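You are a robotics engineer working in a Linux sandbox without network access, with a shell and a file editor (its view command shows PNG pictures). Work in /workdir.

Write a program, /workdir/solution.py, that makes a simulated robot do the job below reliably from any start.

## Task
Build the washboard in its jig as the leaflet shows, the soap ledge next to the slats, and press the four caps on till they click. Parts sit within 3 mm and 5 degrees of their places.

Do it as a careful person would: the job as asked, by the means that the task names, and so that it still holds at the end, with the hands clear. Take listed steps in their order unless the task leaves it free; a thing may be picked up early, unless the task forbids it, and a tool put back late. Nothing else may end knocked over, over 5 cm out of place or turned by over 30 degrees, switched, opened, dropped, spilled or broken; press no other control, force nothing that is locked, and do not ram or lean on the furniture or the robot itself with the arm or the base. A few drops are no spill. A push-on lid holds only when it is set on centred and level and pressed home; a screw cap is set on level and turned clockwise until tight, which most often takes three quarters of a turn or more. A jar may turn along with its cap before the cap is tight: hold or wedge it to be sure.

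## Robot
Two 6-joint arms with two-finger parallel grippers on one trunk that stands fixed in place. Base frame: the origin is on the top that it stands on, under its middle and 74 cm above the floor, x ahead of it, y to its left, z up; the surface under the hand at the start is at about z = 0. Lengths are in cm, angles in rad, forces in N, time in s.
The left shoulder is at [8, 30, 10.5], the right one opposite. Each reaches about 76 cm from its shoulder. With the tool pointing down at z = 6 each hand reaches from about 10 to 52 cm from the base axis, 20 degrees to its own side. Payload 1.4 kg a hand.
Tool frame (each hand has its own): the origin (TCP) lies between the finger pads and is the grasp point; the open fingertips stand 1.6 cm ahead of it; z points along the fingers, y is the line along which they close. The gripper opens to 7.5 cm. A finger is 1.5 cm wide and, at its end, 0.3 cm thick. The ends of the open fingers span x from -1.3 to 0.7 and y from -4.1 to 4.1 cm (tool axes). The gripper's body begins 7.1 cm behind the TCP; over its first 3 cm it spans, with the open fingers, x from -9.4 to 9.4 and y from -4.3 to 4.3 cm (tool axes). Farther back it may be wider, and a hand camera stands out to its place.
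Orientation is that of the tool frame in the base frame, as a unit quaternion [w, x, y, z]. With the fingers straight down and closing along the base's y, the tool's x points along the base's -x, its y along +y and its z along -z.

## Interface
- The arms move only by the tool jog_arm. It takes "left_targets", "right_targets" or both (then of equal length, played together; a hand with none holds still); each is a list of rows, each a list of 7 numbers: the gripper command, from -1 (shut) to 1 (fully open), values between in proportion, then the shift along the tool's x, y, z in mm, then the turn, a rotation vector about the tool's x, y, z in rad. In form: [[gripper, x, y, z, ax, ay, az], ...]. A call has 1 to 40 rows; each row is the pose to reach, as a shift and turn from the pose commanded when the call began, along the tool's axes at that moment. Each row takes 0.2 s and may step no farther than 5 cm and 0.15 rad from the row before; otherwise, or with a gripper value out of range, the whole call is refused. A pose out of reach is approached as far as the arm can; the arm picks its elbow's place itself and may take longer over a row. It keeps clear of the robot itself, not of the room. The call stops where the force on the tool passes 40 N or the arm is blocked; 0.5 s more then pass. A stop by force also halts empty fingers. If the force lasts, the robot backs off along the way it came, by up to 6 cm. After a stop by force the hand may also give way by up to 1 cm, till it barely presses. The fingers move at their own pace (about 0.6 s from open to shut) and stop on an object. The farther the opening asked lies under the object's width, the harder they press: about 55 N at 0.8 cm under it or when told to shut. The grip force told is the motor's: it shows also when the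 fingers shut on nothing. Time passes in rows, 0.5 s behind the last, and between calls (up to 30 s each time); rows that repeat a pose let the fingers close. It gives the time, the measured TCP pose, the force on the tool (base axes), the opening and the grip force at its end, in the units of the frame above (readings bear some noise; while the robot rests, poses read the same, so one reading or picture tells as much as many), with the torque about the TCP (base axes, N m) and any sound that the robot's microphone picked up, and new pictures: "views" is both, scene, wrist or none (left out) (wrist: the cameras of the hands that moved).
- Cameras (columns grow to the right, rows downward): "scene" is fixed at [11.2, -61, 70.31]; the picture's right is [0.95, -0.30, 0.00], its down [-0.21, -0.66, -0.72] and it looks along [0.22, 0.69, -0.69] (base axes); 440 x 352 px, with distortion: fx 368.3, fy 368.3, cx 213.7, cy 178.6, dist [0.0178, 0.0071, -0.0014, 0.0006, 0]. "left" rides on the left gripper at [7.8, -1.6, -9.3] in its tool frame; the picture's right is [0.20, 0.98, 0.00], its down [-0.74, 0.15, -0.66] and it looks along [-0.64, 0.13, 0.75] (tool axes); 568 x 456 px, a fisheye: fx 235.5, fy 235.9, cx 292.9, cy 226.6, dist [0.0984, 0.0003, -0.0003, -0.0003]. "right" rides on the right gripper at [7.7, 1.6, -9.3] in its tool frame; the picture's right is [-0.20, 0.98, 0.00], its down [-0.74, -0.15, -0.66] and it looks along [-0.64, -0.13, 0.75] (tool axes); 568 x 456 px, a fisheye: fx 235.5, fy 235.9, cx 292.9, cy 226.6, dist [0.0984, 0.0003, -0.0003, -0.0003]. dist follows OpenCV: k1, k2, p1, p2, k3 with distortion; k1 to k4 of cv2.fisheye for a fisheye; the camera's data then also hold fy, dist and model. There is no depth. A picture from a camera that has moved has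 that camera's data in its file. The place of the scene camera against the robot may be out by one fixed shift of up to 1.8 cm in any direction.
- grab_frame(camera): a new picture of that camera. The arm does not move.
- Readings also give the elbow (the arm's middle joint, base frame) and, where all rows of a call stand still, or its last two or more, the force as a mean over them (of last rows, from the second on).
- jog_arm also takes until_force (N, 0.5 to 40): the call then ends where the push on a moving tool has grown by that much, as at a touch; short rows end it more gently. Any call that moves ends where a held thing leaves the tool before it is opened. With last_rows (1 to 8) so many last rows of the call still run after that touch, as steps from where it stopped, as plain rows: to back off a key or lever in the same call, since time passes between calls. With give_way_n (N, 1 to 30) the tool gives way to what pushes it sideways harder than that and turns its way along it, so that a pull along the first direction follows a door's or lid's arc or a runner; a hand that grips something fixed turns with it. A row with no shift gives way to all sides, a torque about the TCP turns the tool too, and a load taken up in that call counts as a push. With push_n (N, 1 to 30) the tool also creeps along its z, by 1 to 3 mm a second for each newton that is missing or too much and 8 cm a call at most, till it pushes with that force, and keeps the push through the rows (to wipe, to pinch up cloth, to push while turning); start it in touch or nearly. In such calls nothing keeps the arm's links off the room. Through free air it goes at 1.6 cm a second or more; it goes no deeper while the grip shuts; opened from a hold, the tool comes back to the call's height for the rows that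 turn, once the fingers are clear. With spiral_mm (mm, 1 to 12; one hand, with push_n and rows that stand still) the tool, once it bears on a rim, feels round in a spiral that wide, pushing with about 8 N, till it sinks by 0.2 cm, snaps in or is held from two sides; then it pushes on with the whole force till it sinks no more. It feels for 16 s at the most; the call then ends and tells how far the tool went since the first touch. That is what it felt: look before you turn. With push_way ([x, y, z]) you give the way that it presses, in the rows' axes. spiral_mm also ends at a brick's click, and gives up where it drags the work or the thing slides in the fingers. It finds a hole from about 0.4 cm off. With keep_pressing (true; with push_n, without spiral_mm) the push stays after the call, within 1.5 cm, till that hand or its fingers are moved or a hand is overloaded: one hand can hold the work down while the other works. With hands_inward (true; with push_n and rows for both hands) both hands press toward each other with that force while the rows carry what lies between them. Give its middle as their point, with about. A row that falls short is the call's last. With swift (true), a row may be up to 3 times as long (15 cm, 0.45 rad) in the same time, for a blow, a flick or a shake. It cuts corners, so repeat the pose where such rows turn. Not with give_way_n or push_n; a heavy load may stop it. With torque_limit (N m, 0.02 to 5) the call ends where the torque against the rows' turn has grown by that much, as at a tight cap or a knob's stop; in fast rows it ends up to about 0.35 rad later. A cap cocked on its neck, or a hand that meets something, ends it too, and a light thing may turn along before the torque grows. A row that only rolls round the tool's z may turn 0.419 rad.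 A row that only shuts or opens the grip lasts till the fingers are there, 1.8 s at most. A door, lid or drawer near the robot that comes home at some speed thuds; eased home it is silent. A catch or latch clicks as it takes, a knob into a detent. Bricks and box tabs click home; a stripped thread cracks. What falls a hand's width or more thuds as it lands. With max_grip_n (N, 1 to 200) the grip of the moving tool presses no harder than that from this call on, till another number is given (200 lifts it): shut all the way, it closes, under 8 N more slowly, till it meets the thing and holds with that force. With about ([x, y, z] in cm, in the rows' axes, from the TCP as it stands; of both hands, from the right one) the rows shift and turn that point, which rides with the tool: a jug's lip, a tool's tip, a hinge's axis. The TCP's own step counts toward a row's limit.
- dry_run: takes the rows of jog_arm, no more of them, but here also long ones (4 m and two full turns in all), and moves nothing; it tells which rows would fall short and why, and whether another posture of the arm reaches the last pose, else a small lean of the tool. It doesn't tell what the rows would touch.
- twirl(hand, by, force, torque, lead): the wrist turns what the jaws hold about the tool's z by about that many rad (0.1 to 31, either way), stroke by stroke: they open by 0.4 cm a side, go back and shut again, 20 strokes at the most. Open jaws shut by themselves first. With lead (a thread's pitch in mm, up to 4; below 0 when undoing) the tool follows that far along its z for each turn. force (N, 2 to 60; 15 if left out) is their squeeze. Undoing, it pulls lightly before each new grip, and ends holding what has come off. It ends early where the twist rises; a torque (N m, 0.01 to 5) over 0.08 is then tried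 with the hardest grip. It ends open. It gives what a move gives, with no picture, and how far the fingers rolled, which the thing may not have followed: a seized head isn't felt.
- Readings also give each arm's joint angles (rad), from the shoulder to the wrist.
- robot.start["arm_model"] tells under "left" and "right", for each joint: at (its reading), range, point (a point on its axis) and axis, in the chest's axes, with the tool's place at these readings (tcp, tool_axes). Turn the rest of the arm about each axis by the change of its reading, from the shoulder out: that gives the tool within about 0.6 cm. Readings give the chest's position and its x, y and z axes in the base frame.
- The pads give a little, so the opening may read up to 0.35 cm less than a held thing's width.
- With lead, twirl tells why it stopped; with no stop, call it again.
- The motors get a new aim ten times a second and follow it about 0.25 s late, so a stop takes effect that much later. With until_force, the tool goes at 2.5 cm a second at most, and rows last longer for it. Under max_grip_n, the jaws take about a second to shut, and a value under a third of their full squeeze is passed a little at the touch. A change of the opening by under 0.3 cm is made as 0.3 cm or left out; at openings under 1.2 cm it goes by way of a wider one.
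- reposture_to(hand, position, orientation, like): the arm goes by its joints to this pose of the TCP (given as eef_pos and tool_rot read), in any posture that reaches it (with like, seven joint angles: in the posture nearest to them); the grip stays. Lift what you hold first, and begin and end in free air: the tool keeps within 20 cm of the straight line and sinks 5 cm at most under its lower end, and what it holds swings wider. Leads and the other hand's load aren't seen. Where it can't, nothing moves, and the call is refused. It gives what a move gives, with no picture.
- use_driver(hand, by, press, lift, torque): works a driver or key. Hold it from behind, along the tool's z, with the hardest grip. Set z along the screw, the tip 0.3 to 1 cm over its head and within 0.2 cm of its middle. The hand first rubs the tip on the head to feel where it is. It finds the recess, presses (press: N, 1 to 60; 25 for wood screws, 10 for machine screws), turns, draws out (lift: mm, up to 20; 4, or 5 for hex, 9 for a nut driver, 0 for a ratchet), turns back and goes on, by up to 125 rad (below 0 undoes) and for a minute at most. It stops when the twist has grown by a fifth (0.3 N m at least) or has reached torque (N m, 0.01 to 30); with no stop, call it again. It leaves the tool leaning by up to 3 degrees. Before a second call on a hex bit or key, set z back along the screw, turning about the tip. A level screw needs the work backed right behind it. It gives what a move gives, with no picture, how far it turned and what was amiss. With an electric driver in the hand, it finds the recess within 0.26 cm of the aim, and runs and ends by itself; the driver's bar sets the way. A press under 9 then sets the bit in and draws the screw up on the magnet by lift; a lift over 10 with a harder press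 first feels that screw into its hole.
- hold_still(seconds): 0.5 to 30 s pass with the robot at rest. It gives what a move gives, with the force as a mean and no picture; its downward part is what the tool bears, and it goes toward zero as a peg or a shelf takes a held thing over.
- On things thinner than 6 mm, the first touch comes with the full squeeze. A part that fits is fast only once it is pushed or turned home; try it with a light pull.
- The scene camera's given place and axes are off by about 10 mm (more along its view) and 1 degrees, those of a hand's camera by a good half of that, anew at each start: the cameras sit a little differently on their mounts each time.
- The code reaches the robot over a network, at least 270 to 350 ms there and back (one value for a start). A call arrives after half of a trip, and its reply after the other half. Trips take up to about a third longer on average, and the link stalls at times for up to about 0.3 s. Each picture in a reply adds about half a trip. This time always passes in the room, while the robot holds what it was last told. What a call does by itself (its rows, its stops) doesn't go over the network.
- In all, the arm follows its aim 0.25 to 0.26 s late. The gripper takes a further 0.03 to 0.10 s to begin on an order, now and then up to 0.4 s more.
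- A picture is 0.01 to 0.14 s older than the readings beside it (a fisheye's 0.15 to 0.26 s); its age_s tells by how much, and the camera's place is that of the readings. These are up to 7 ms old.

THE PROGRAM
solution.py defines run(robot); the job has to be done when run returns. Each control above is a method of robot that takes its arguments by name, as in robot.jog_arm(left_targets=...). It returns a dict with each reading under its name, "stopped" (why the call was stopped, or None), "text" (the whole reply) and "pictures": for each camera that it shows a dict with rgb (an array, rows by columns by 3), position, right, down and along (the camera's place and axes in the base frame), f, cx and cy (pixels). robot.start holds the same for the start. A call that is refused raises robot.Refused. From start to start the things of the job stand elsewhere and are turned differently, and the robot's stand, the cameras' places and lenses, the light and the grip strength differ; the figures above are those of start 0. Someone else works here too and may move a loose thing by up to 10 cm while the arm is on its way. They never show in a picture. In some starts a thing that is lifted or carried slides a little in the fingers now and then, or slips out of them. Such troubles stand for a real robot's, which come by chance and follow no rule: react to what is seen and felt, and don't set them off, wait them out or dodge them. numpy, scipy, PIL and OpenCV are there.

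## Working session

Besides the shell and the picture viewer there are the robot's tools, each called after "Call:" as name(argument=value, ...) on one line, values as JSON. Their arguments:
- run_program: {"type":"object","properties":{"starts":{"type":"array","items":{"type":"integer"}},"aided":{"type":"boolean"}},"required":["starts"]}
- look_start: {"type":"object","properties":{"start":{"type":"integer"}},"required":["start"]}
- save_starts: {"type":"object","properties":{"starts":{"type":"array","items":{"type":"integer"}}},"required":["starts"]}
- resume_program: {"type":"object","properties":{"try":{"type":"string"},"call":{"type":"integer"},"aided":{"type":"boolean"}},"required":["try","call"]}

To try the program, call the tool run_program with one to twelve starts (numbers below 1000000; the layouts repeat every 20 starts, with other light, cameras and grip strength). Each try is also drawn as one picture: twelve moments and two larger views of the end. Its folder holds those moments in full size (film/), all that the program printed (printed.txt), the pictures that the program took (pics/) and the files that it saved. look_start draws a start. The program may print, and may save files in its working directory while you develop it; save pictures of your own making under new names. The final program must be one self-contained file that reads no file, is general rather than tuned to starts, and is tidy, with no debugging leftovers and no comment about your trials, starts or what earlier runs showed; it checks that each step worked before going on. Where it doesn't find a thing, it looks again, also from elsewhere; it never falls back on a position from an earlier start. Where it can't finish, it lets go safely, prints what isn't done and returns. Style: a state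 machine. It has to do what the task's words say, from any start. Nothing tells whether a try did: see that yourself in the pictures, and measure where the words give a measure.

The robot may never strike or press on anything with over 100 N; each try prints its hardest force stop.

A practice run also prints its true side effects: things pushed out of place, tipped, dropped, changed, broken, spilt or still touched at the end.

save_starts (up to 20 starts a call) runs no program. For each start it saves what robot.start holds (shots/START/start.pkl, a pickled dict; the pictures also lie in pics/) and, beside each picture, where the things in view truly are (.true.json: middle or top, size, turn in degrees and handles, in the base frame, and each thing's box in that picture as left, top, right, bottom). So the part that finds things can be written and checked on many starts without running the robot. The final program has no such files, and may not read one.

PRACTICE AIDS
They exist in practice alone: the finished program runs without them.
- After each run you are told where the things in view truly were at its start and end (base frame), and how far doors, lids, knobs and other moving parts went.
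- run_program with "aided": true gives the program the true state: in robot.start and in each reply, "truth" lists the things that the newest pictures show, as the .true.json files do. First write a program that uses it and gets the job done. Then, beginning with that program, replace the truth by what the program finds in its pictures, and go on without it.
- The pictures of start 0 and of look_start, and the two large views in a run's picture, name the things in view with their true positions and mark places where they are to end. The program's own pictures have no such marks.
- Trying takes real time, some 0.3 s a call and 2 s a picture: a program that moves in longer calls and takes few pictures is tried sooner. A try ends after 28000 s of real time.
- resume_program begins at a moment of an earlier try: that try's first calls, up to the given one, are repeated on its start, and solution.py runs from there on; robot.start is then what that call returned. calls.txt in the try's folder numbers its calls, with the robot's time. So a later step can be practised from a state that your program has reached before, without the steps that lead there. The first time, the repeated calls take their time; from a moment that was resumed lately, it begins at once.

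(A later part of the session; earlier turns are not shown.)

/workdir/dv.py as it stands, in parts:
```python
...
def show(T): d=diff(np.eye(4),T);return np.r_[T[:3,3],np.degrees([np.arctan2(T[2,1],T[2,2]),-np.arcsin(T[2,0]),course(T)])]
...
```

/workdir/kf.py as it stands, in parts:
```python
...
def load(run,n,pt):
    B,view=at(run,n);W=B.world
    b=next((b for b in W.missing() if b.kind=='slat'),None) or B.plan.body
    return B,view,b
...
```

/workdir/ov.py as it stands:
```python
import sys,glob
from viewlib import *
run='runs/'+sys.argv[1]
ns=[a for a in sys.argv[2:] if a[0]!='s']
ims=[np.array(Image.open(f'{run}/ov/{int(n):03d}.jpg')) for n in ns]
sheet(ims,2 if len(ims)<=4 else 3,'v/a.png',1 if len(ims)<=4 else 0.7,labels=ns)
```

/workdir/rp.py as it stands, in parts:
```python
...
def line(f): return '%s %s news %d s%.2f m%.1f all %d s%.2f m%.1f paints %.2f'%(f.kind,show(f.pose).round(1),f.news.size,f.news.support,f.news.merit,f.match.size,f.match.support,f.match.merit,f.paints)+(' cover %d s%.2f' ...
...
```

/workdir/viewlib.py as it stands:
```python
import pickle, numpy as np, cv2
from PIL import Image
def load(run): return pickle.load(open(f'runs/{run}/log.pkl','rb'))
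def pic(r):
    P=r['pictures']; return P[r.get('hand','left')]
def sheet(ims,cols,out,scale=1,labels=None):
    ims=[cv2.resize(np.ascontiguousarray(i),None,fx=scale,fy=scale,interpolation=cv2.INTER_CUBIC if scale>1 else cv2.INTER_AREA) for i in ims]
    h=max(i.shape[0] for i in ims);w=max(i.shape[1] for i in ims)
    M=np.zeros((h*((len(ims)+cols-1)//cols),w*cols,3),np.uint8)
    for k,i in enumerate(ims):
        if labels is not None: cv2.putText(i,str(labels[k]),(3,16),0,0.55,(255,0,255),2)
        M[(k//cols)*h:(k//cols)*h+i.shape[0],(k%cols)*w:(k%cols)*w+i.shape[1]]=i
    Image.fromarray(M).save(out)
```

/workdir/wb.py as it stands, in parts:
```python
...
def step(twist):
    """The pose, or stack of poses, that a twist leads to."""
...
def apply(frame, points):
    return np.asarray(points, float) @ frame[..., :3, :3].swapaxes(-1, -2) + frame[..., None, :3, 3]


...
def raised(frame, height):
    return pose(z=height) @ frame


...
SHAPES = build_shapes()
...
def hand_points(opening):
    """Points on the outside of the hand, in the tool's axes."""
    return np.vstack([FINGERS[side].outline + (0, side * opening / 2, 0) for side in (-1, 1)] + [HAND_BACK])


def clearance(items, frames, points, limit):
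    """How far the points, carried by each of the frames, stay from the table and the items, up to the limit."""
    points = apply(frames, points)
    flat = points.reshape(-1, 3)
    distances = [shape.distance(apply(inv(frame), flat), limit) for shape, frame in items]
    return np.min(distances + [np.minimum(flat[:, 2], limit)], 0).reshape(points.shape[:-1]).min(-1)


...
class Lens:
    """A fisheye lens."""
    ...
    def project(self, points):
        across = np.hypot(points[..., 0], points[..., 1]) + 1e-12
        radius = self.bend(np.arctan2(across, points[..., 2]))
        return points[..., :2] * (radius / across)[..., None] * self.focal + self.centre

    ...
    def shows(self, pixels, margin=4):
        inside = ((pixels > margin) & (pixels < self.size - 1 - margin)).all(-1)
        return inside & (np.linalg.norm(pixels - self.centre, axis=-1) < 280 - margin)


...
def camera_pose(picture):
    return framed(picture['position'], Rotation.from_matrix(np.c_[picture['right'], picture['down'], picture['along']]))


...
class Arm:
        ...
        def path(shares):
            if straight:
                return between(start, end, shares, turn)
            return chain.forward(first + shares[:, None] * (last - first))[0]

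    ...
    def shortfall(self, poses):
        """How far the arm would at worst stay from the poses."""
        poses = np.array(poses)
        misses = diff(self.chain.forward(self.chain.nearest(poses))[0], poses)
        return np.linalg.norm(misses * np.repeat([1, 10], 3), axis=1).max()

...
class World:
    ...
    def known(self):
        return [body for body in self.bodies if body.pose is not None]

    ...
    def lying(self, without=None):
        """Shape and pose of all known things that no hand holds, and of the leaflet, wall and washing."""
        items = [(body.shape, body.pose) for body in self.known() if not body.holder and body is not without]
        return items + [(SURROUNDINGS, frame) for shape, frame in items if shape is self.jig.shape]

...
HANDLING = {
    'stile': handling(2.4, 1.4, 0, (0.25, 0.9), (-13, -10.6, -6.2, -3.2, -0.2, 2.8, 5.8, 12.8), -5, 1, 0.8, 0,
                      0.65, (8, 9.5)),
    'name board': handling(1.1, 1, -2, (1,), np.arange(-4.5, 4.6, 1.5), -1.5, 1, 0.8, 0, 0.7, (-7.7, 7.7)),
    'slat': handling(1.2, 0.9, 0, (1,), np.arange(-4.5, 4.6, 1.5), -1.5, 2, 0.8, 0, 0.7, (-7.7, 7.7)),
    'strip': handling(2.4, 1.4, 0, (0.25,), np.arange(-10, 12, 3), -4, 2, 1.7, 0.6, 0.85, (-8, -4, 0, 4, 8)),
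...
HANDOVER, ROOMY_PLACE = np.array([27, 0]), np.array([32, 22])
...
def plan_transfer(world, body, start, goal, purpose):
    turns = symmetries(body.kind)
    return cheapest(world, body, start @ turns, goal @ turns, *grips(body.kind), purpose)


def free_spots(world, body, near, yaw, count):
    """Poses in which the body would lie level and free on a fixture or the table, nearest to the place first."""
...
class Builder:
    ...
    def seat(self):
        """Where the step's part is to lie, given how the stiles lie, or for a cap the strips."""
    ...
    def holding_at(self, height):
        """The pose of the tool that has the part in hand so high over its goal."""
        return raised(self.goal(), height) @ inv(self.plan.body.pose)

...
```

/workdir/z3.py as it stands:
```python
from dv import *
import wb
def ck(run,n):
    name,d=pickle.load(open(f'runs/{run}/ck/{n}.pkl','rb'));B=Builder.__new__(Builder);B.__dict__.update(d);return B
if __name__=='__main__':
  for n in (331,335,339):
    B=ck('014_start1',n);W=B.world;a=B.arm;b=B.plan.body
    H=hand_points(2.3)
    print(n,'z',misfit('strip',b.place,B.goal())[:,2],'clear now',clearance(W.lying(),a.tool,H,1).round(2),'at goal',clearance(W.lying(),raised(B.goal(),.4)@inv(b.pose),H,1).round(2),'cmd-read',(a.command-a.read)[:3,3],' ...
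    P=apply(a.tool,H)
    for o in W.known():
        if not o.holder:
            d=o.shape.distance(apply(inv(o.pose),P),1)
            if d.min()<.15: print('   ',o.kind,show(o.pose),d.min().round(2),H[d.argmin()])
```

```bash
cd /workdir; sed -n 165,222p runs/045_start56/dev.txt | sed 's/  */ /g' | cut -c1-160; echo; grep -n -B8 -A22 "no free way" runs/045_start69/dev.txt | sed 's/  */ /g' | cut -c1-170
```

```text
 look 154 r slat n177 s0.63 off [ 0.34 -0.11 2.15 -0.05 0.01 -0.1 ] jig n161 s0.74
 look 156 r slat n181 s0.65 off [-0.11 -0.03 0.22 -0.28 -0.06 0.07] jig n116 s0.74
 look 158 r slat n185 s0.64 off [-0.01 -0.06 -0.01 0.08 -0.16 -0.07] jig n105 s0.71
grip 158 
carry 159 
 look 161 r slat n166 s0.67 off [23.04 -1.96 0.36 -0.6 -0.09 -0.09] G [-0.02 0. 0.02 -0.08 0.11 0.01] jig n135 s0.73
 look 163 r slat n133 s0.62 off [ 0.06 -0.1 1.94 -0.25 -0.47 -0.03] G [-0.02 0. 0.02 -0.08 0.11 0.01] jig n347 s0.76
align 163 
 look 165 r slat n119 s0.63 off [ 0.16 -0.15 1.28 -0.1 -0.25 0.15] G [-0.02 0. 0.02 -0.08 0.11 0.01] jig n331 s0.75
 look 167 r slat n142 s0.61 off [-0. -0.15 1.32 -0.02 -0.2 -0.17] G [-0.02 0. 0.02 -0.08 0.11 0.01] jig n325 s0.76
lower 167 
 look 170 r slat n147 s0.62 off [-0.09 0.01 -0.07 0.34 0.22 -0. ] G [-0.02 0. 0.02 -0.08 0.11 0.01] jig n301 s0.74
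release 170 
check 173 
 look 174 r slat n68 s0.66 off [-0.09 0. -0.09 0.14 0.18 0.01] jig n331 s0.74
survey 174 
choose 174 cpu 135
== slat 4 right seat at [ 25.3 -25.8 1.5 0. 0.2 -90.9] cost 0.9 grip [ 1.6 0. 2.7 0. -8. 180. ] t 565.4
examine 174 
 look 176 r slat n105 s0.75 off [ 0.61 0.01 4.17 -0.21 -0.28 0.29] jig n110 s0.76
reach 176 cpu 137
 look 178 r slat n165 s0.63 off [ 0.31 -0.03 1.97 -0.07 0.14 0.19] jig n97 s0.72
 look 180 r slat n181 s0.66 off [-0.03 -0.05 0.04 -0.06 -0.01 -0.11] jig n69 s0.68
grip 180 
carry 181 
 look 183 r slat n165 s0.69 off [23.04 -3.34 0.39 -0.43 -0.05 -0.09] G [-0.04 0.01 -0.01 0.02 -0.07 0.05] jig n95 s0.68
 TROUBLE slat 4, carry: something is in the way
recover 184 
carry 184 
 LOSE jig [33.6 -2.9 -0. 0. -0. -0.8] n306 s0.20
 look 186 r slat n147 s0.62 off [-12.7 -7.57 5.69 -3.75 -32.63 -0.44] G [ 0.33 0.02 -1.23 0.12 -12.63 0.02] jig n306 s0.20
 look 188 r slat n151 s0.65 off [ 0.39 -0.26 1.42 -0.43 -1.67 -0.17] G [ 0.49 0. -1.36 -0.05 -14.15 0.04] jig n306 s0.20
align 188 
 look 190 r slat n149 s0.66 off [ 0.04 -0.12 0.67 0. -0.08 -0.03] G [ 0.49 0. -1.36 -0.05 -14.15 0.04] jig n306 s0.20
lower 190 
 look 192 r slat n151 s0.65 off [-0.02 0.13 -0.02 0.2 -0.04 -0.04] G [ 0.49 0. -1.36 -0.05 -14.15 0.04] jig n306 s0.20
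release 192 
check 195 
 look 196 r slat n130 s0.76 off [-0.02 0.15 -0.08 0.03 0.28 -0.36] jig n306 s0.20
 found jig [34.5 1.7 -0. 0. 0. -7.1] n220 s0.68
survey 196 
choose 196 cpu 149
== slat 4 right seat at [ 33.2 -26. 1.6 0. 0.3 -92.9] cost 0.6 grip [ 1.6 0. 2.7 0. -8. 180. ] t 633.6
examine 196 
 look 198 r slat n118 s0.70 off [ 0.53 0. 4.32 -0.65 0.4 0.1 ] jig n112 s0.76
reach 198 cpu 151
 look 200 r slat n163 s0.66 off [ 0.38 -0.04 2.01 -0.2 -0. 0.08] jig n101 s0.73
 look 202 r slat n178 s0.70 off [-0.02 -0.02 0.02 -0.33 -0.03 -0.06] jig n81 s0.76
grip 202 
carry 203 
 look 205 r slat n162 s0.72 off [27.59 6.8 0.07 -0.84 0.2 4.51] G [-0.02 0.02 0.01 0.12 -0.07 0.05] jig n92 s0.71
 look 207 r slat n131 s0.65 off [ 0.17 -0.04 2.32 -0.05 -0.42 -0.01] G [-0.02 0.02 0.01 0.12 -0.07 0.05] jig n347 s0.78
align 207 
 look 209 r slat n119 s0.63 off [ 0.26 -0.14 0.92 -0.26 -0.5 0.06] G [-0.02 0.02 0.01 0.12 -0.07 0.05] jig n351 s0.76
 look 211 r slat n125 s0.64 off [ 0.11 -0.06 1.08 -0.08 -0.09 -0.07] G [-0.02 0.02 0.01 0.12 -0.07 0.05] jig n339 s0.77
lower 211 
 look 214 r slat n153 s0.61 off [-0.06 -0.02 -0.07 0.25 0.31 0.09] G [-0.03 0.02 -0.01 0.05 0.2 0.03] jig n333 s0.77
release 214 

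222-examine 215 
223- look 218 l strip n107 s0.84 off [-0.61 -0.13 4.34 -0.34 0.73 0.28] jig n141 s0.72
224-reach 218 cpu 151
225- look 220 l strip n196 s0.83 off [-0.36 0.17 2.06 -0.09 0.2 -0.04] jig n133 s0.74
226- look 222 l strip n210 s0.79 off [-0.08 -0.06 -0.01 0.04 0.11 0.14] jig n106 s0.75
227-grip 222 
228-carry 223 
229- look 225 l strip n170 s0.80 off [-4.25 52.17 1.84 0.4 -0.43 1.09] G [ 0.08 0.03 -0.1 0.26 -0.47 0.04] jig n122 s0.73
230: TROUBLE the right strip, carry: there is no free way
231-recover 225 
232-carry 225 
233- look 227 l strip n170 s0.79 off [10.58 -6.32 3.66 0.37 -0.33 0.03] G [ 0.08 0.03 -0.1 0.26 -0.47 0.04] jig n131 s0.74
234- look 229 l strip n172 s0.86 off [-0.57 0.06 3.48 0.15 10.75 -0.34] G [0.18 0.02 1.34 0.21 9.12 0.07] jig n64 s0.81
235-align 229 
236- look 231 l strip n201 s0.71 off [-0.33 0.34 2.66 0.58 12.92 -1.21] G [ 0.54 0.07 3.01 -0.06 20.98 -0.24] jig n72 s0.78
237- look 233 l strip n221 s0.71 off [-0.3 0.44 2.62 0.31 12.82 -1.31] G [ 1.15 0.1 4.62 -0.72 32.59 -0.38] jig n61 s0.76
238-lower 233 
239- TROUBLE the right strip, lower: row 1 steps farther than a row can; nothing moved
240-recover 233 
241-carry 233 
242- look 235 l strip n217 s0.71 off [-9.84 5.35 2.24 -0.41 12.29 0.39] G [ 1.15 0.1 4.62 -0.72 32.59 -0.38] jig n75 s0.78
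243- look 237 l strip n208 s0.77 off [ 0.44 -0.33 1.57 -0.89 -0.47 0.52] G [ 1.15 0.1 4.62 -0.72 32.59 -0.38] jig n89 s0.77
244-align 237 
245- look 239 l strip n206 s0.76 off [ 0.34 -0.2 0.65 -0.44 -0.57 0.24] G [ 1.15 0.1 4.62 -0.72 32.59 -0.38] jig n79 s0.78
246- look 241 l strip n206 s0.75 off [ 0.09 -0.15 0.57 -0.37 0.15 0.09] G [ 1.15 0.1 4.62 -0.72 32.59 -0.38] jig n76 s0.76
247-lower 241 
248- look 243 l strip n207 s0.73 off [-0.52 -0.22 -0.04 -0.12 -0.2 0.56] G [ 0.93 0.02 4.79 -0.68 31.98 0.02] jig n67 s0.72
249-release 243 
250-check 246 
251- look 247 l strip n142 s0.75 off [-0.5 -0.16 -0.07 2.19 -0.28 0.44] jig n95 s0.78
252-survey 247 
```

```bash
cd /workdir; python ov.py 045_start56 183 186 188 196; python - <<'E'
import pickle,numpy as np,sys
sys.path.insert(0,'.')
from wb import *
L=pickle.load(open('runs/045_start56/log.pkl','rb'))
for i in range(181,188):
    n,kw,r=L[i]
    if n!='grab_frame': print(i,n,len(kw.get('right_targets',[])),r.get('right_eef_pos'),r.get('right_contact_force'),r.get('right_width'),r.get('heard'))
print(np.array(L[184][1]['right_targets']).round(1)[:,1:4].tolist())
E
```

```text
181 jog_arm 3 [25.33, -26.75, 4.06] [-0.1, 0.8, 0.3] 1.09 None
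182 jog_arm 6 [25.24, -26.77, 5.43] [-1.1, 0.0, -0.5] 1.09 None
184 jog_arm 33 [25.6, -12.46, 9.99] [-0.6, -12.2, 9.7] 1.07 None
185 jog_arm 16 [25.82, -12.48, 11.38] [1.2, 0.5, -0.7] 1.07 None
187 jog_arm 33 [32.78, -27.49, 6.66] [0.9, -0.5, -0.7] 1.07 None
[[-0.5, 0.3, -3.5], [-1.5, 0.8, -10.6], [-3.1, 1.6, -21.2], [-4.1, 2.2, -28.3], [-10.1, 1.7, -27.4], [-22.1, 0.7, -25.4], [-40.1, -0.8, -22.5], [-58.0, -2.3, -19.6], [-76.0, -3.8, -16.7], [-94.0, -5.3, -13.9], [-111.9, -6.8, -11.0], [-129.9, -8.3, -8.1], [-147.9, -9.8, -5.2], [-165.8, -11.3, -2.3], [-183.8, -12.8, 0.6], [-201.8, -14.3, 3.5], [-219.7, -15.8, 6.4], [-231.7, -16.8, 8.3], [-231.4, -16.8, 10.4], [-230.7, -16.9, 14.7], [-230.0, -17.0, 18.9], [-223.0, -11.9, 25.6], [-236.3, -21.7, 12.3], [-224.1, -12.6, 24.6], [-235.3, -20.9, 13.4], [-225.1, -13.4, 23.6], [-234.3, -20.1, 14.5], [-226.2, -14.2, 22.6], [-233.2, -19.4, 15.6], [-227.2, -15.0, 21.6], [-232.2, -18.6, 16.7], [-230.0, -17.0, 18.9], [-230.0, -17.0, 18.9]]
```

View /workdir/v/a.png

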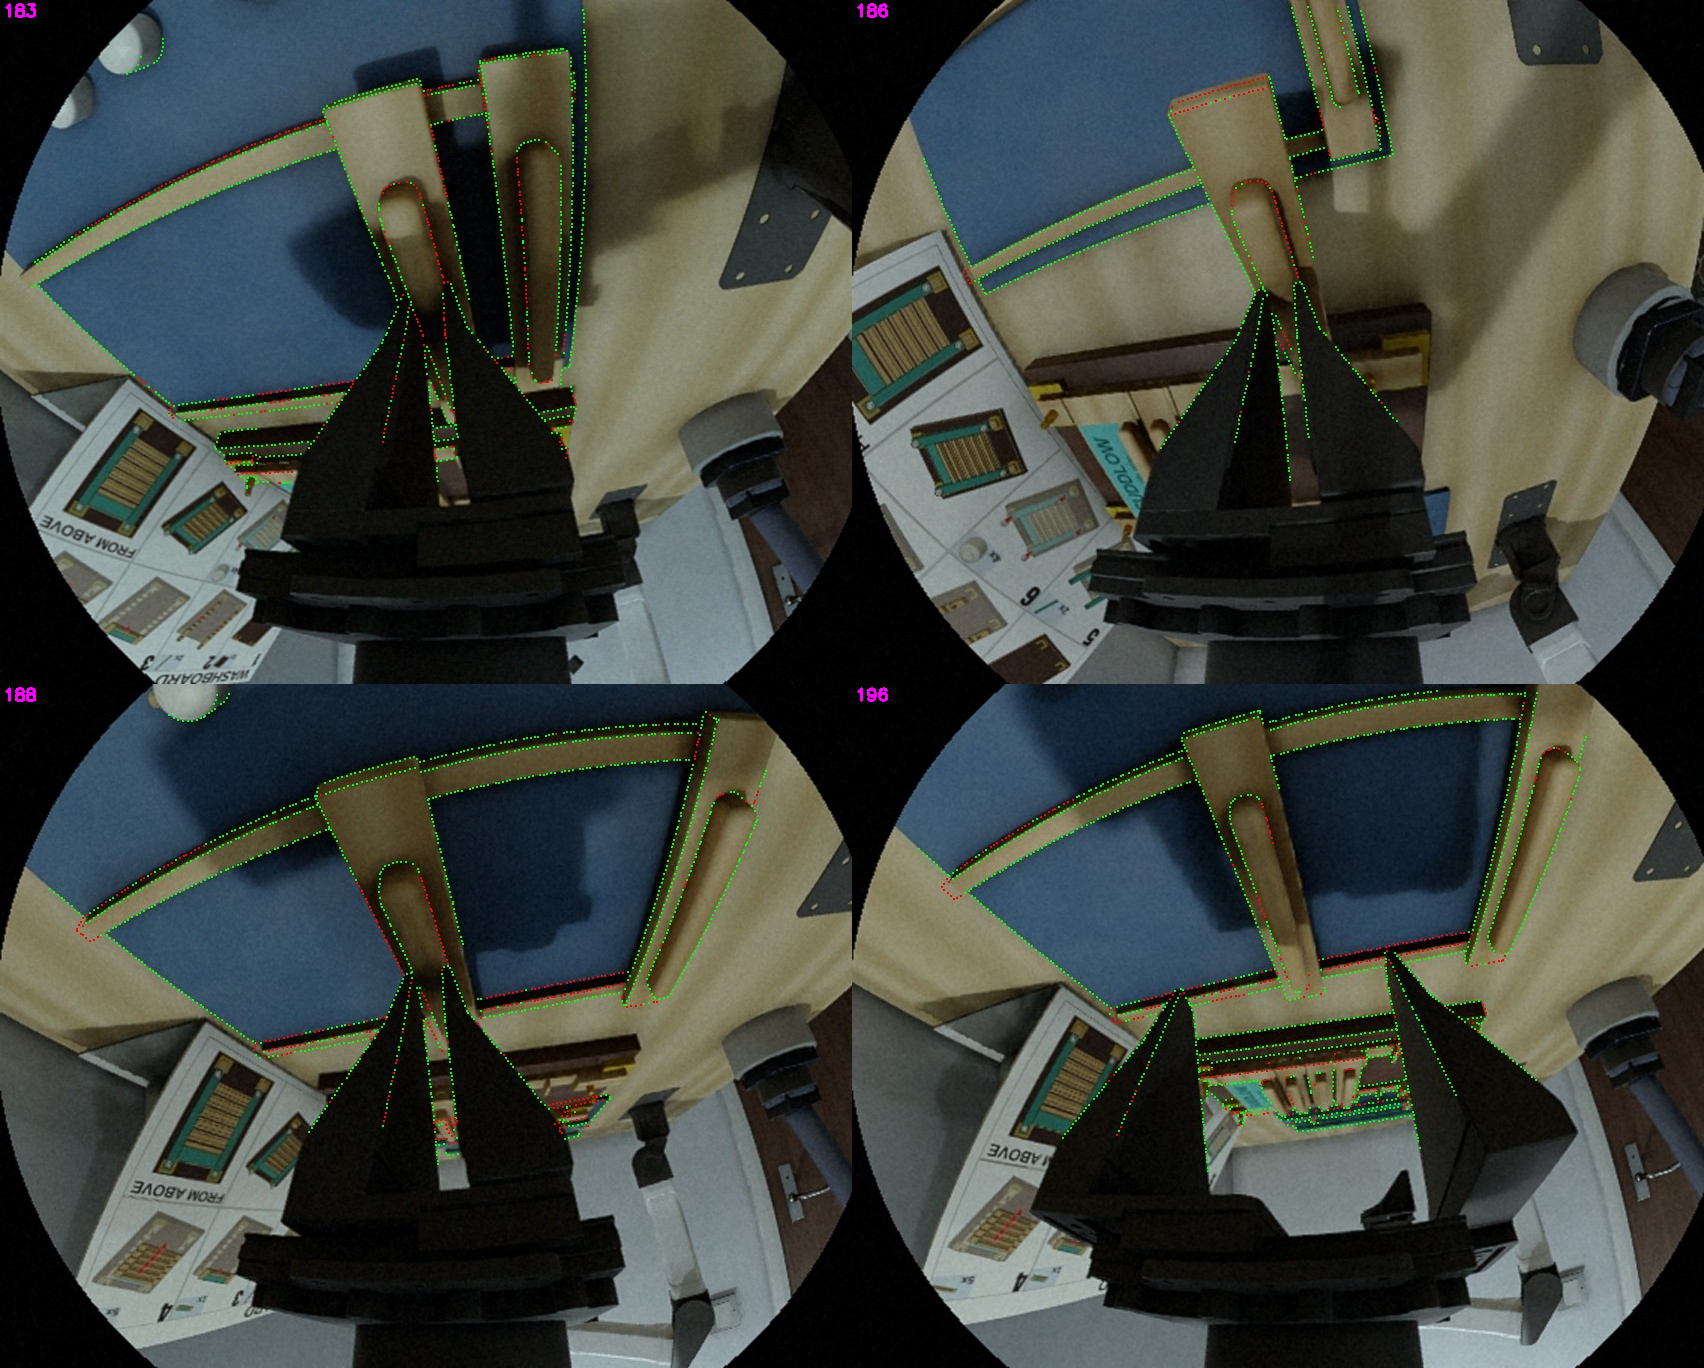

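```bash
cd /workdir; python ov.py 045_start69 225 227 229 233; cat > q11.py <<'E'
from rp import *
B=ck('045_start69',223);W=B.world
for b in W.bodies: b.shape=SHAPES[b.kind]
print('plan',show(B.plan.end).round(1), show(B.plan.end@B.plan.grip).round(1))
for b in W.known():
    if b.kind in('strip','jig','stile board'): print(b.kind,show(b.place).round(1))
arm=B.arm
start=raised(arm.tool,1.5);target=B.holding_at(1.7)
points=np.vstack([hand_points(0),apply(arm.load.pose,arm.load.shape.outline)])
for level in np.arange(5,20,2.):
    stops=[raised(e,max(0,level-e[2,3])) for e in(start,target)]
    rows=arm.line(*stops,pace=.5);c=clearance(W.lying(),rows,points,2)
    print(level,arm.shortfall(stops).round(1),c.round(1).tolist(),rows[:,:3,3].round(0)[::4].tolist())
B=ck('045_start69',225);print(show(B.plan.end).round(1))
E
python q11.py
```

```text
plan [  36.   -17.     0.8   -0.    -0.  -179. ] [  27.6  -17.2    2.7 -180.   -10.     1. ]
jig [33.8  3.  -0.   0.1  0.   0.3]
stile board [31.  27.2  0.  -0.  -0.   2. ]
strip [31.1 24.5  1.6  0.7 -0.1  2.2]
strip [30.8 35.   1.6  0.1  0.   2.1]
5.0 0.0 [1.6, 1.6, 1.6, 1.6, 1.6, 1.6, 1.4, 0.6, 0.6, 0.6, 0.6, 0.6, 0.6, 0.6, 0.6, 0.6, 0.6, 0.6, 0.6, 0.6, 0.6, 0.6, -0.2, -0.2, -0.2, -0.3, -0.5, -0.3, -0.6, -0.4, -0.5, -0.5, -0.6, -0.6, -0.6, -0.5, -0.6, -0.6, -0.6, -0.6, -0.6, -0.6, -0.5, -0.5, -0.6, -0.6, -0.5, -0.6, -0.5, -0.4, -0.4, -0.2, -0.2, -0.2, 0.6, 1.5, 1.6, 1.6, 1.6, 2.0] [[39.0, 35.0, 5.0], [38.0, 32.0, 5.0], [38.0, 28.0, 5.0], [37.0, 25.0, 5.0], [36.0, 21.0, 5.0], [35.0, 17.0, 5.0], [34.0, 14.0, 5.0], [34.0, 10.0, 5.0], [33.0, 7.0, 5.0], [32.0, 3.0, 5.0], [31.0, -0.0, 5.0], [31.0, -4.0, 5.0], [30.0, -8.0, 5.0], [29.0, -11.0, 5.0], [28.0, -15.0, 5.0]]
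7.0 0.1 [2.0, 2.0, 2.0, 2.0, 2.0, 2.0, 2.0, 2.0, 2.0, 2.0, 2.0, 2.0, 2.0, 2.0, 2.0, 2.0, 2.0, 2.0, 2.0, 2.0, 2.0, 2.0, 1.9, 1.9, 1.8, 1.0, 0.3, 0.3, 0.5, 0.6, 0.8, 1.0, 1.0, 0.9, 0.7, 0.5, 0.1, -0.0, -0.0, -0.5, -0.9, -1.2, -1.5, -1.8, -1.9, -2.0, -2.1, -2.1, -2.0, -1.8, -1.5, -1.2, -0.8, -0.3, 0.2, 0.9, 1.6, 2.0, 2.0, 2.0] [[39.0, 35.0, 7.0], [40.0, 33.0, 7.0], [42.0, 30.0, 7.0], [43.0, 27.0, 7.0], [44.0, 24.0, 7.0], [44.0, 21.0, 7.0], [45.0, 17.0, 7.0], [45.0, 13.0, 7.0], [44.0, 9.0, 7.0], [43.0, 5.0, 7.0], [42.0, 1.0, 7.0], [40.0, -3.0, 7.0], [37.0, -7.0, 7.0], [34.0, -11.0, 7.0], [30.0, -15.0, 7.0]]
9.0 0.5 [2.0, 2.0, 2.0, 2.0, 2.0, 2.0, 2.0, 2.0, 2.0, 2.0, 2.0, 2.0, 2.0, 2.0, 2.0, 2.0, 2.0, 2.0, 2.0, 2.0, 2.0, 2.0, 2.0, 2.0, 2.0, 2.0, 2.0, 2.0, 2.0, 2.0, 2.0, 2.0, 2.0, 1.8, 1.7, 1.5, 1.4, 1.3, 0.8, 0.3, -0.1, -0.4, -0.7, -0.9, -1.1, -1.2, -1.2, -1.2, -1.0, -0.9, -0.6, -0.2, 0.2, 0.7, 1.3, 1.9, 2.0, 2.0, 2.0, 2.0] [[39.0, 35.0, 9.0], [40.0, 33.0, 9.0], [42.0, 30.0, 9.0], [43.0, 27.0, 9.0], [44.0, 24.0, 9.0], [44.0, 21.0, 9.0], [44.0, 17.0, 9.0], [44.0, 13.0, 9.0], [44.0, 9.0, 9.0], [43.0, 5.0, 9.0], [41.0, 1.0, 9.0], [40.0, -3.0, 9.0], [37.0, -7.0, 9.0], [34.0, -11.0, 9.0], [30.0, -15.0, 9.0]]
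11.0 0.8 [2.0, 2.0, 2.0, 2.0, 2.0, 2.0, 2.0, 2.0, 2.0, 2.0, 2.0, 2.0, 2.0, 2.0, 2.0, 2.0, 2.0, 2.0, 2.0, 2.0, 2.0, 2.0, 2.0, 2.0, 2.0, 2.0, 2.0, 2.0, 2.0, 2.0, 2.0, 2.0, 2.0, 2.0, 2.0, 2.0, 2.0, 2.0, 1.9, 1.4, 1.0, 0.6, 0.3, 0.1, -0.1, -0.2, -0.3, -0.3, -0.2, -0.1, 0.2, 0.5, 0.8, 1.3, 1.8, 2.0, 2.0, 2.0, 2.0, 2.0, 2.0] [[39.0, 35.0, 11.0], [40.0, 33.0, 11.0], [42.0, 30.0, 11.0], [43.0, 27.0, 11.0], [44.0, 24.0, 11.0], [44.0, 21.0, 11.0], [44.0, 17.0, 11.0], [44.0, 14.0, 11.0], [44.0, 10.0, 11.0], [43.0, 6.0, 11.0], [42.0, 1.0, 11.0], [40.0, -3.0, 11.0], [38.0, -7.0, 11.0], [35.0, -10.0, 11.0], [31.0, -14.0, 11.0], [28.0, -17.0, 11.0]]
13.0 1.3 [2.0, 2.0, 2.0, 2.0, 2.0, 2.0, 2.0, 2.0, 2.0, 2.0, 2.0, 2.0, 2.0, 2.0, 2.0, 2.0, 2.0, 2.0, 2.0, 2.0, 2.0, 2.0, 2.0, 2.0, 2.0, 2.0, 2.0, 2.0, 2.0, 2.0, 2.0, 2.0, 2.0, 2.0, 2.0, 2.0, 2.0, 2.0, 2.0, 2.0, 1.8, 1.4, 1.2, 0.9, 0.8, 0.7, 0.6, 0.6, 0.7, 0.9, 1.2, 1.5, 1.9, 2.0, 2.0, 2.0, 2.0, 2.0, 2.0, 2.0, 2.0] [[39.0, 35.0, 13.0], [40.0, 33.0, 13.0], [42.0, 30.0, 13.0], [43.0, 27.0, 13.0], [44.0, 24.0, 13.0], [44.0, 21.0, 13.0], [44.0, 17.0, 13.0], [44.0, 14.0, 13.0], [44.0, 10.0, 13.0], [43.0, 6.0, 13.0], [42.0, 2.0, 13.0], [40.0, -3.0, 13.0], [38.0, -7.0, 13.0], [35.0, -10.0, 13.0], [31.0, -14.0, 13.0], [28.0, -17.0, 13.0]]
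15.0 2.0 [2.0, 2.0, 2.0, 2.0, 2.0, 2.0, 2.0, 2.0, 2.0, 2.0, 2.0, 2.0, 2.0, 2.0, 2.0, 2.0, 2.0, 2.0, 2.0, 2.0, 2.0, 2.0, 2.0, 2.0, 2.0, 2.0, 2.0, 2.0, 2.0, 2.0, 2.0, 2.0, 2.0, 2.0, 2.0, 2.0, 2.0, 2.0, 2.0, 2.0, 2.0, 2.0, 2.0, 1.8, 1.6, 1.5, 1.5, 1.6, 1.7, 1.9, 2.0, 2.0, 2.0, 2.0, 2.0, 2.0, 2.0, 2.0, 2.0, 2.0, 2.0] [[39.0, 35.0, 15.0], [40.0, 33.0, 15.0], [42.0, 30.0, 15.0], [43.0, 27.0, 15.0], [44.0, 24.0, 15.0], [44.0, 21.0, 15.0], [44.0, 17.0, 15.0], [44.0, 14.0, 15.0], [44.0, 10.0, 15.0], [43.0, 6.0, 15.0], [42.0, 2.0, 15.0], [40.0, -3.0, 15.0], [38.0, -7.0, 15.0], [35.0, -10.0, 15.0], [31.0, -14.0, 15.0], [28.0, -17.0, 15.0]]
17.0 2.6 [2.0, 2.0, 2.0, 2.0, 2.0, 2.0, 2.0, 2.0, 2.0, 2.0, 2.0, 2.0, 2.0, 2.0, 2.0, 2.0, 2.0, 2.0, 2.0, 2.0, 2.0, 2.0, 2.0, 2.0, 2.0, 2.0, 2.0, 2.0, 2.0, 2.0, 2.0, 2.0, 2.0, 2.0, 2.0, 2.0, 2.0, 2.0, 2.0, 2.0, 2.0, 2.0, 2.0, 2.0, 2.0, 2.0, 2.0, 2.0, 2.0, 2.0, 2.0, 2.0, 2.0, 2.0, 2.0, 2.0, 2.0, 2.0, 2.0, 2.0, 2.0] [[39.0, 35.0, 17.0], [40.0, 33.0, 17.0], [42.0, 30.0, 17.0], [43.0, 27.0, 17.0], [44.0, 24.0, 17.0], [44.0, 21.0, 17.0], [44.0, 17.0, 17.0], [44.0, 14.0, 17.0], [44.0, 10.0, 17.0], [43.0, 6.0, 17.0], [42.0, 2.0, 17.0], [40.0, -3.0, 17.0], [38.0, -7.0, 17.0], [35.0, -10.0, 17.0], [31.0, -14.0, 17.0], [28.0, -17.0, 17.0]]
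19.0 3.3 [2.0, 2.0, 2.0, 2.0, 2.0, 2.0, 2.0, 2.0, 2.0, 2.0, 2.0, 2.0, 2.0, 2.0, 2.0, 2.0, 2.0, 2.0, 2.0, 2.0, 2.0, 2.0, 2.0, 2.0, 2.0, 2.0, 2.0, 2.0, 2.0, 2.0, 2.0, 2.0, 2.0, 2.0, 2.0, 2.0, 2.0, 2.0, 2.0, 2.0, 2.0, 2.0, 2.0, 2.0, 2.0, 2.0, 2.0, 2.0, 2.0, 2.0, 2.0, 2.0, 2.0, 2.0, 2.0, 2.0, 2.0, 2.0, 2.0, 2.0, 2.0] [[39.0, 35.0, 19.0], [40.0, 33.0, 19.0], [42.0, 30.0, 19.0], [43.0, 27.0, 19.0], [44.0, 24.0, 19.0], [44.0, 21.0, 19.0], [44.0, 17.0, 19.0], [44.0, 14.0, 19.0], [44.0, 10.0, 19.0], [43.0, 6.0, 19.0], [42.0, 2.0, 19.0], [40.0, -3.0, 19.0], [38.0, -7.0, 19.0], [35.0, -10.0, 19.0], [31.0, -14.0, 19.0], [28.0, -17.0, 19.0]]
[20.  41.   0.  -0.  -0.   2.1]
```

View /workdir/v/a.png

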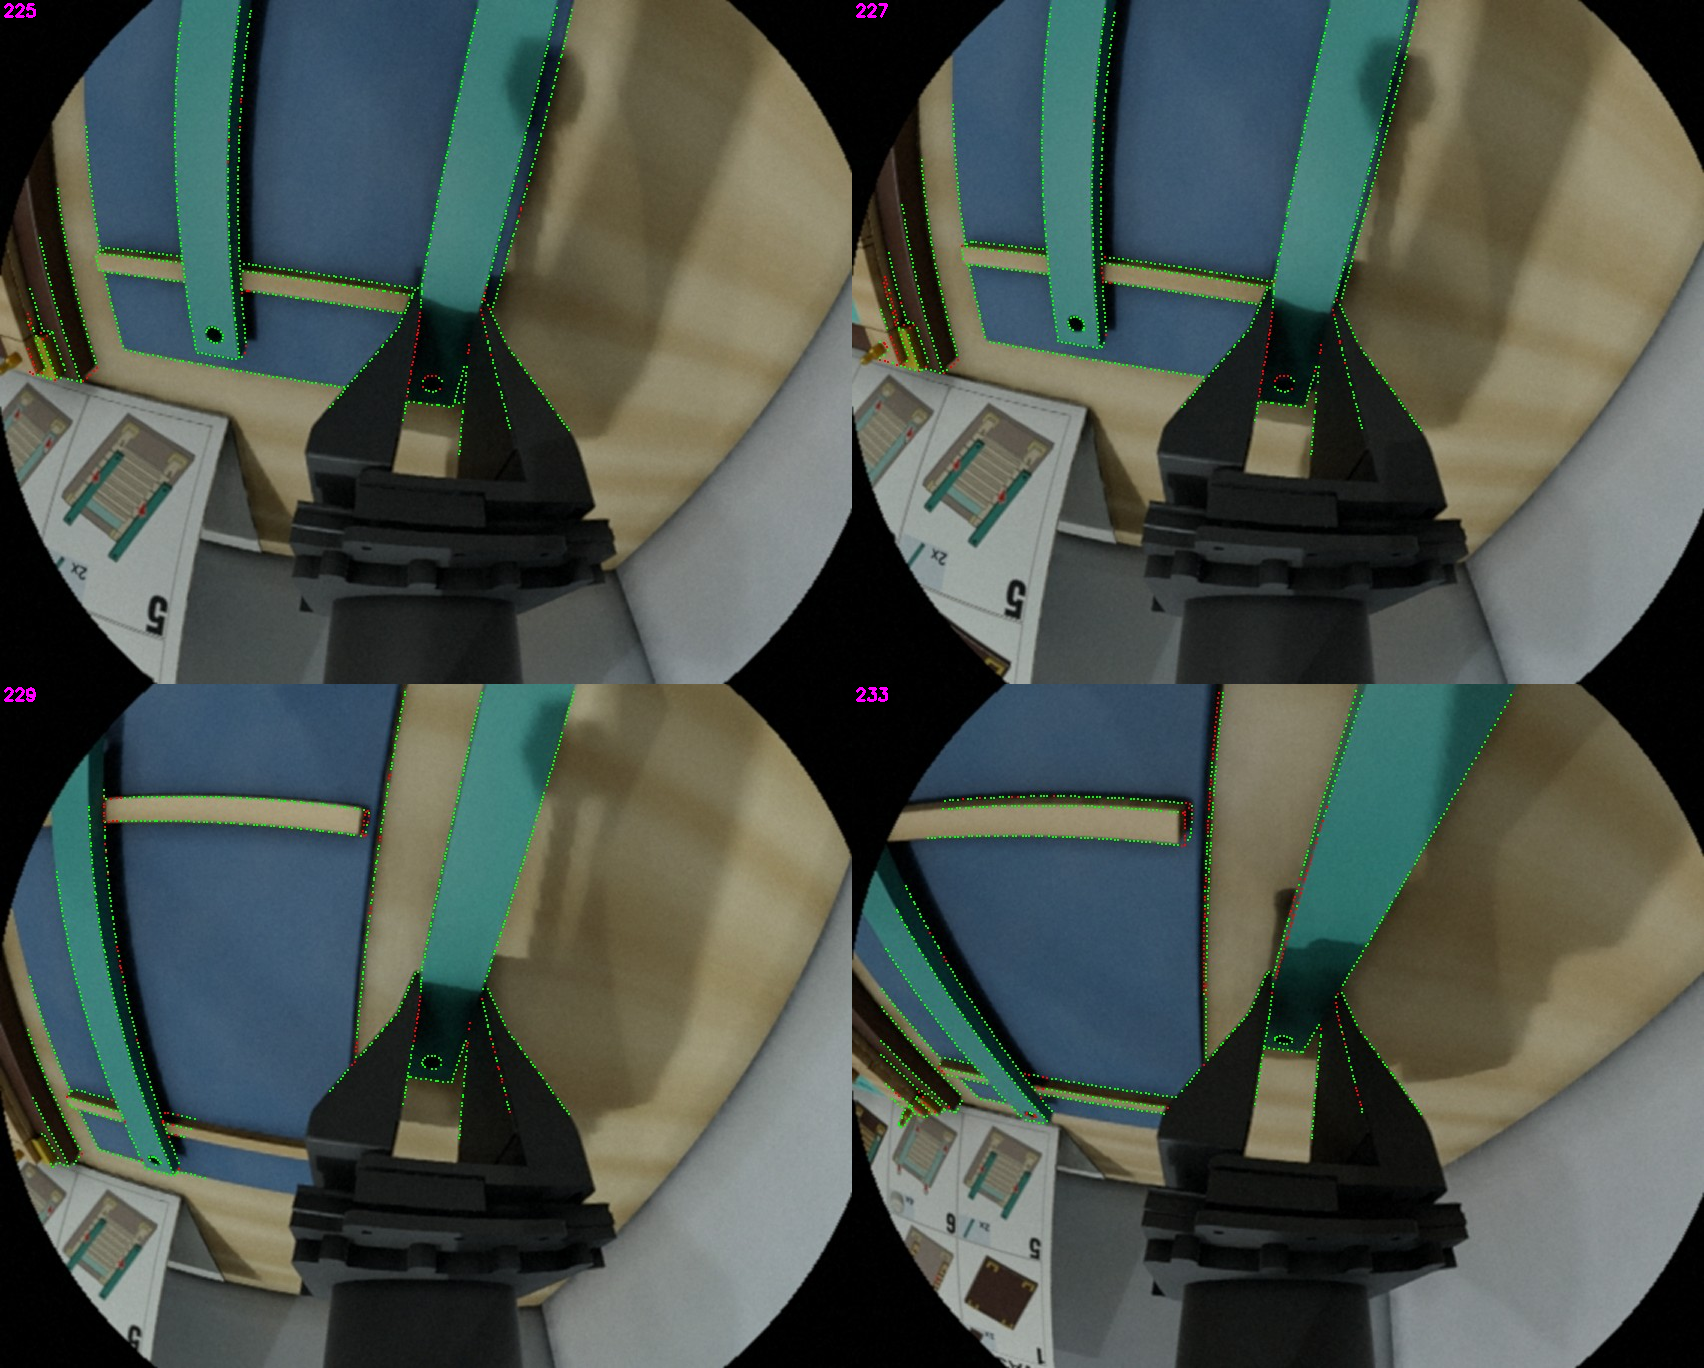

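```bash
cd /workdir; cat > q12.py <<'E'
from rp import *
import wb
B=ck(sys.argv[1],int(sys.argv[2]));W=B.world
for b in W.bodies: b.shape=SHAPES[b.kind]
goal=raised(B.seat(),HANDLING[B.step.kind].drop)
for body in [b for b in W.known() if b.kind==B.step.kind and b.seat is None]:
    p=plan_transfer(W,body,body.pose,goal,'seat');print('body',show(body.pose).round(1),p and (p.arm.name,round(p.cost,1)))
    for spot in free_spots(W,body,HANDOVER,0,10):
        o=plan_transfer(W,body,spot,goal,'seat');p=plan_transfer(W,body,body.pose,spot,'relay')
        print('   ',show(spot).round(0),p and (p.arm.name,round(p.cost,1)),o and (o.arm.name,round(o.cost,1)))
E
python q12.py 045_start69 215; ls runs/045_start69/film; python - <<'E'
from viewlib import *
import glob
ims=[np.array(Image.open(f).convert('RGB')) for f in ['start0/pics/000_scene.png']]
f=sorted(glob.glob('runs/045_start69/film/*.png'))
ims+=[np.array(Image.open(x).convert('RGB').resize((440,352))) for x in f[6:9]]
sheet(ims,2,'v/a.png',1.6)
E
```

```text
body [31.1 24.6  1.6  0.7 -0.1  1.9] ('left', np.float64(2.2))
    [ 27. -17.   1.   0.  -0.   0.] ('left', np.float64(3.4)) ('left', np.float64(1.7))
    [ 26. -17.   1.   0.  -0.   0.] ('left', np.float64(3.2)) ('left', np.float64(1.7))
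    [ 30. -17.   1.   0.  -0.   0.] ('left', np.float64(3.8)) ('right', np.float64(1.8))
    [ 33. -17.   1.   0.  -0.   0.] ('left', np.float64(4.3)) ('right', np.float64(1.5))
    [ 27. -19.   1.   0.  -0.   0.] ('left', np.float64(4.3)) ('right', np.float64(2.3))
    [28. 19.  2.  0. -0.  0.] ('left', np.float64(0.7)) ('left', np.float64(2.3))
    [ 26. -19.   1.   0.  -0.   0.] ('left', np.float64(4.1)) ('right', np.float64(2.3))
    [ 30. -19.   1.   0.  -0.   0.] ('left', np.float64(4.9)) ('right', np.float64(2.0))
    [30. 19.  2.  0. -0.  0.] ('left', np.float64(0.7)) ('left', np.float64(2.0))
    [ 36. -17.   1.   0.  -0.   0.] ('left', np.float64(5.0)) ('right', np.float64(1.3))
body [30.7 35.2  1.5 -0.  -0.   2. ] ('left', np.float64(2.3))
    [ 27. -17.   1.   0.  -0.   0.] ('left', np.float64(3.5)) ('left', np.float64(1.7))
    [ 26. -17.   1.   0.  -0.   0.] ('left', np.float64(3.3)) ('left', np.float64(1.7))
    [ 30. -17.   1.   0.  -0.   0.] ('left', np.float64(3.9)) ('right', np.float64(1.8))
    [ 33. -17.   1.   0.  -0.   0.] ('left', np.float64(4.3)) ('right', np.float64(1.5))
    [ 27. -19.   1.   0.  -0.   0.] ('left', np.float64(4.4)) ('right', np.float64(2.3))
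    [28. 19.  2.  0. -0.  0.] ('left', np.float64(0.9)) ('left', np.float64(2.3))
    [ 26. -19.   1.   0.  -0.   0.] ('left', np.float64(4.1)) ('right', np.float64(2.3))
    [ 30. -19.   1.   0.  -0.   0.] ('left', np.float64(5.0)) ('right', np.float64(2.0))
    [30. 19.  2.  0. -0.  0.] ('left', np.float64(0.8)) ('left', np.float64(2.0))
    [ 36. -17.   1.   0.  -0.   0.] ('left', np.float64(5.0)) ('right', np.float64(1.3))
00_0s.png
01_52s.png
02_99s.png
03_146s.png
04_219s.png
05_320s.png
06_448s.png
07_628s.png
08_868s.png
09_1018s.png
10_1196s.png
11_1378s.png
```

View /workdir/v/a.png

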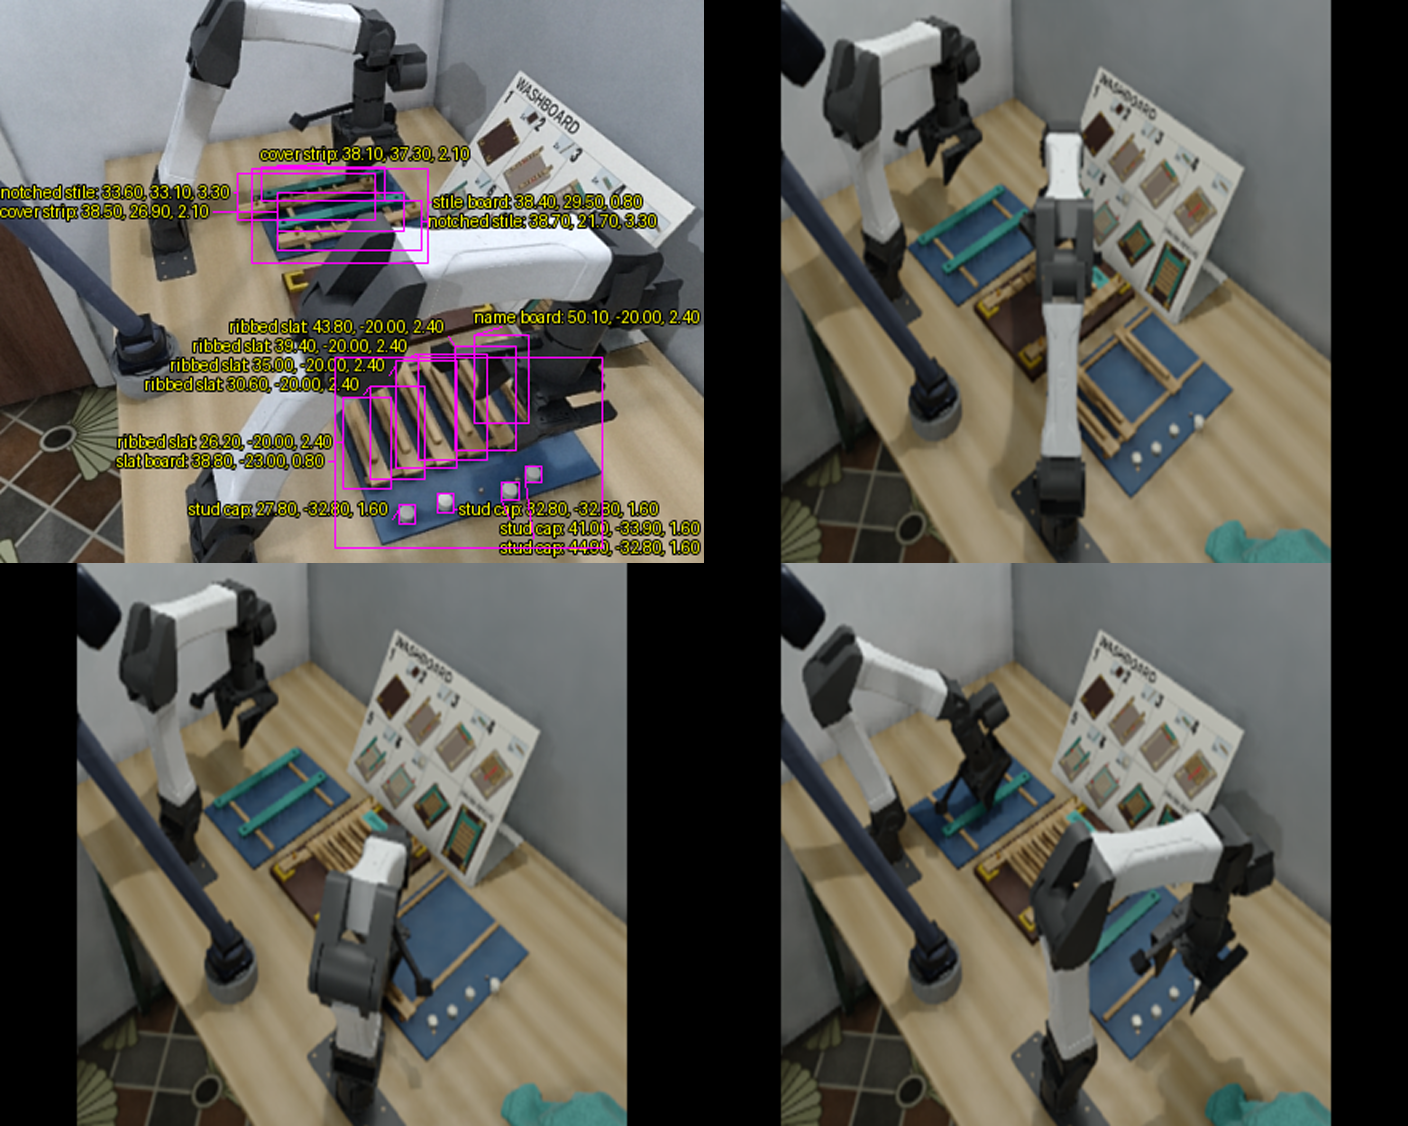

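```bash
cd /workdir; cat > q13.py <<'E'
from rp import *
from viewlib import sheet
P=np.array([[float(a) for a in sys.argv[1].split(',')]]);found=[]
for run in sys.argv[2:]:
    L=pickle.load(open(f'runs/{run}/log.pkl','rb'))
    for i,(n,kw,r) in enumerate(L):
        if n=='grab_frame':
            pic=r['pictures'][kw['camera']];lens=Lens(pic);loc=apply(inv(camera_pose(pic)),P);px=lens.project(loc)
            if lens.shows(px,25)[0]: found.append((np.linalg.norm(loc),run,i,px[0],pic['rgb']))
found.sort(key=lambda f:f[0]);print([(round(f[0]),f[1],f[2],f[3].round()) for f in found[:12]])
ims=[]
for f in found[:4]:
    im=f[4].copy();cv2.circle(im,tuple(f[3].astype(int).tolist()),4,(255,0,255),1);ims.append(im)
sheet(ims,2,'v/a.png',1.3,labels=[f'{f[1]} {f[2]}' for f in found[:4]])
E
python q13.py 7,41,3 045_start69 045_start56 045_start76 045_start70 045_start68
```

```text
[(33, '045_start68', 281, array([ 82., 122.])), (38, '045_start69', 5, array([378., 332.])), (40, '045_start56', 5, array([353., 351.])), (41, '045_start76', 5, array([353., 351.])), (44, '045_start68', 5, array([369., 359.])), (45, '045_start68', 35, array([421., 333.])), (45, '045_start70', 5, array([377., 353.])), (47, '045_start70', 16, array([460., 334.])), (47, '045_start68', 373, array([540., 247.])), (48, '045_start68', 74, array([495., 318.])), (48, '045_start69', 3, array([436., 342.])), (48, '045_start76', 3, array([434., 343.]))]
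```

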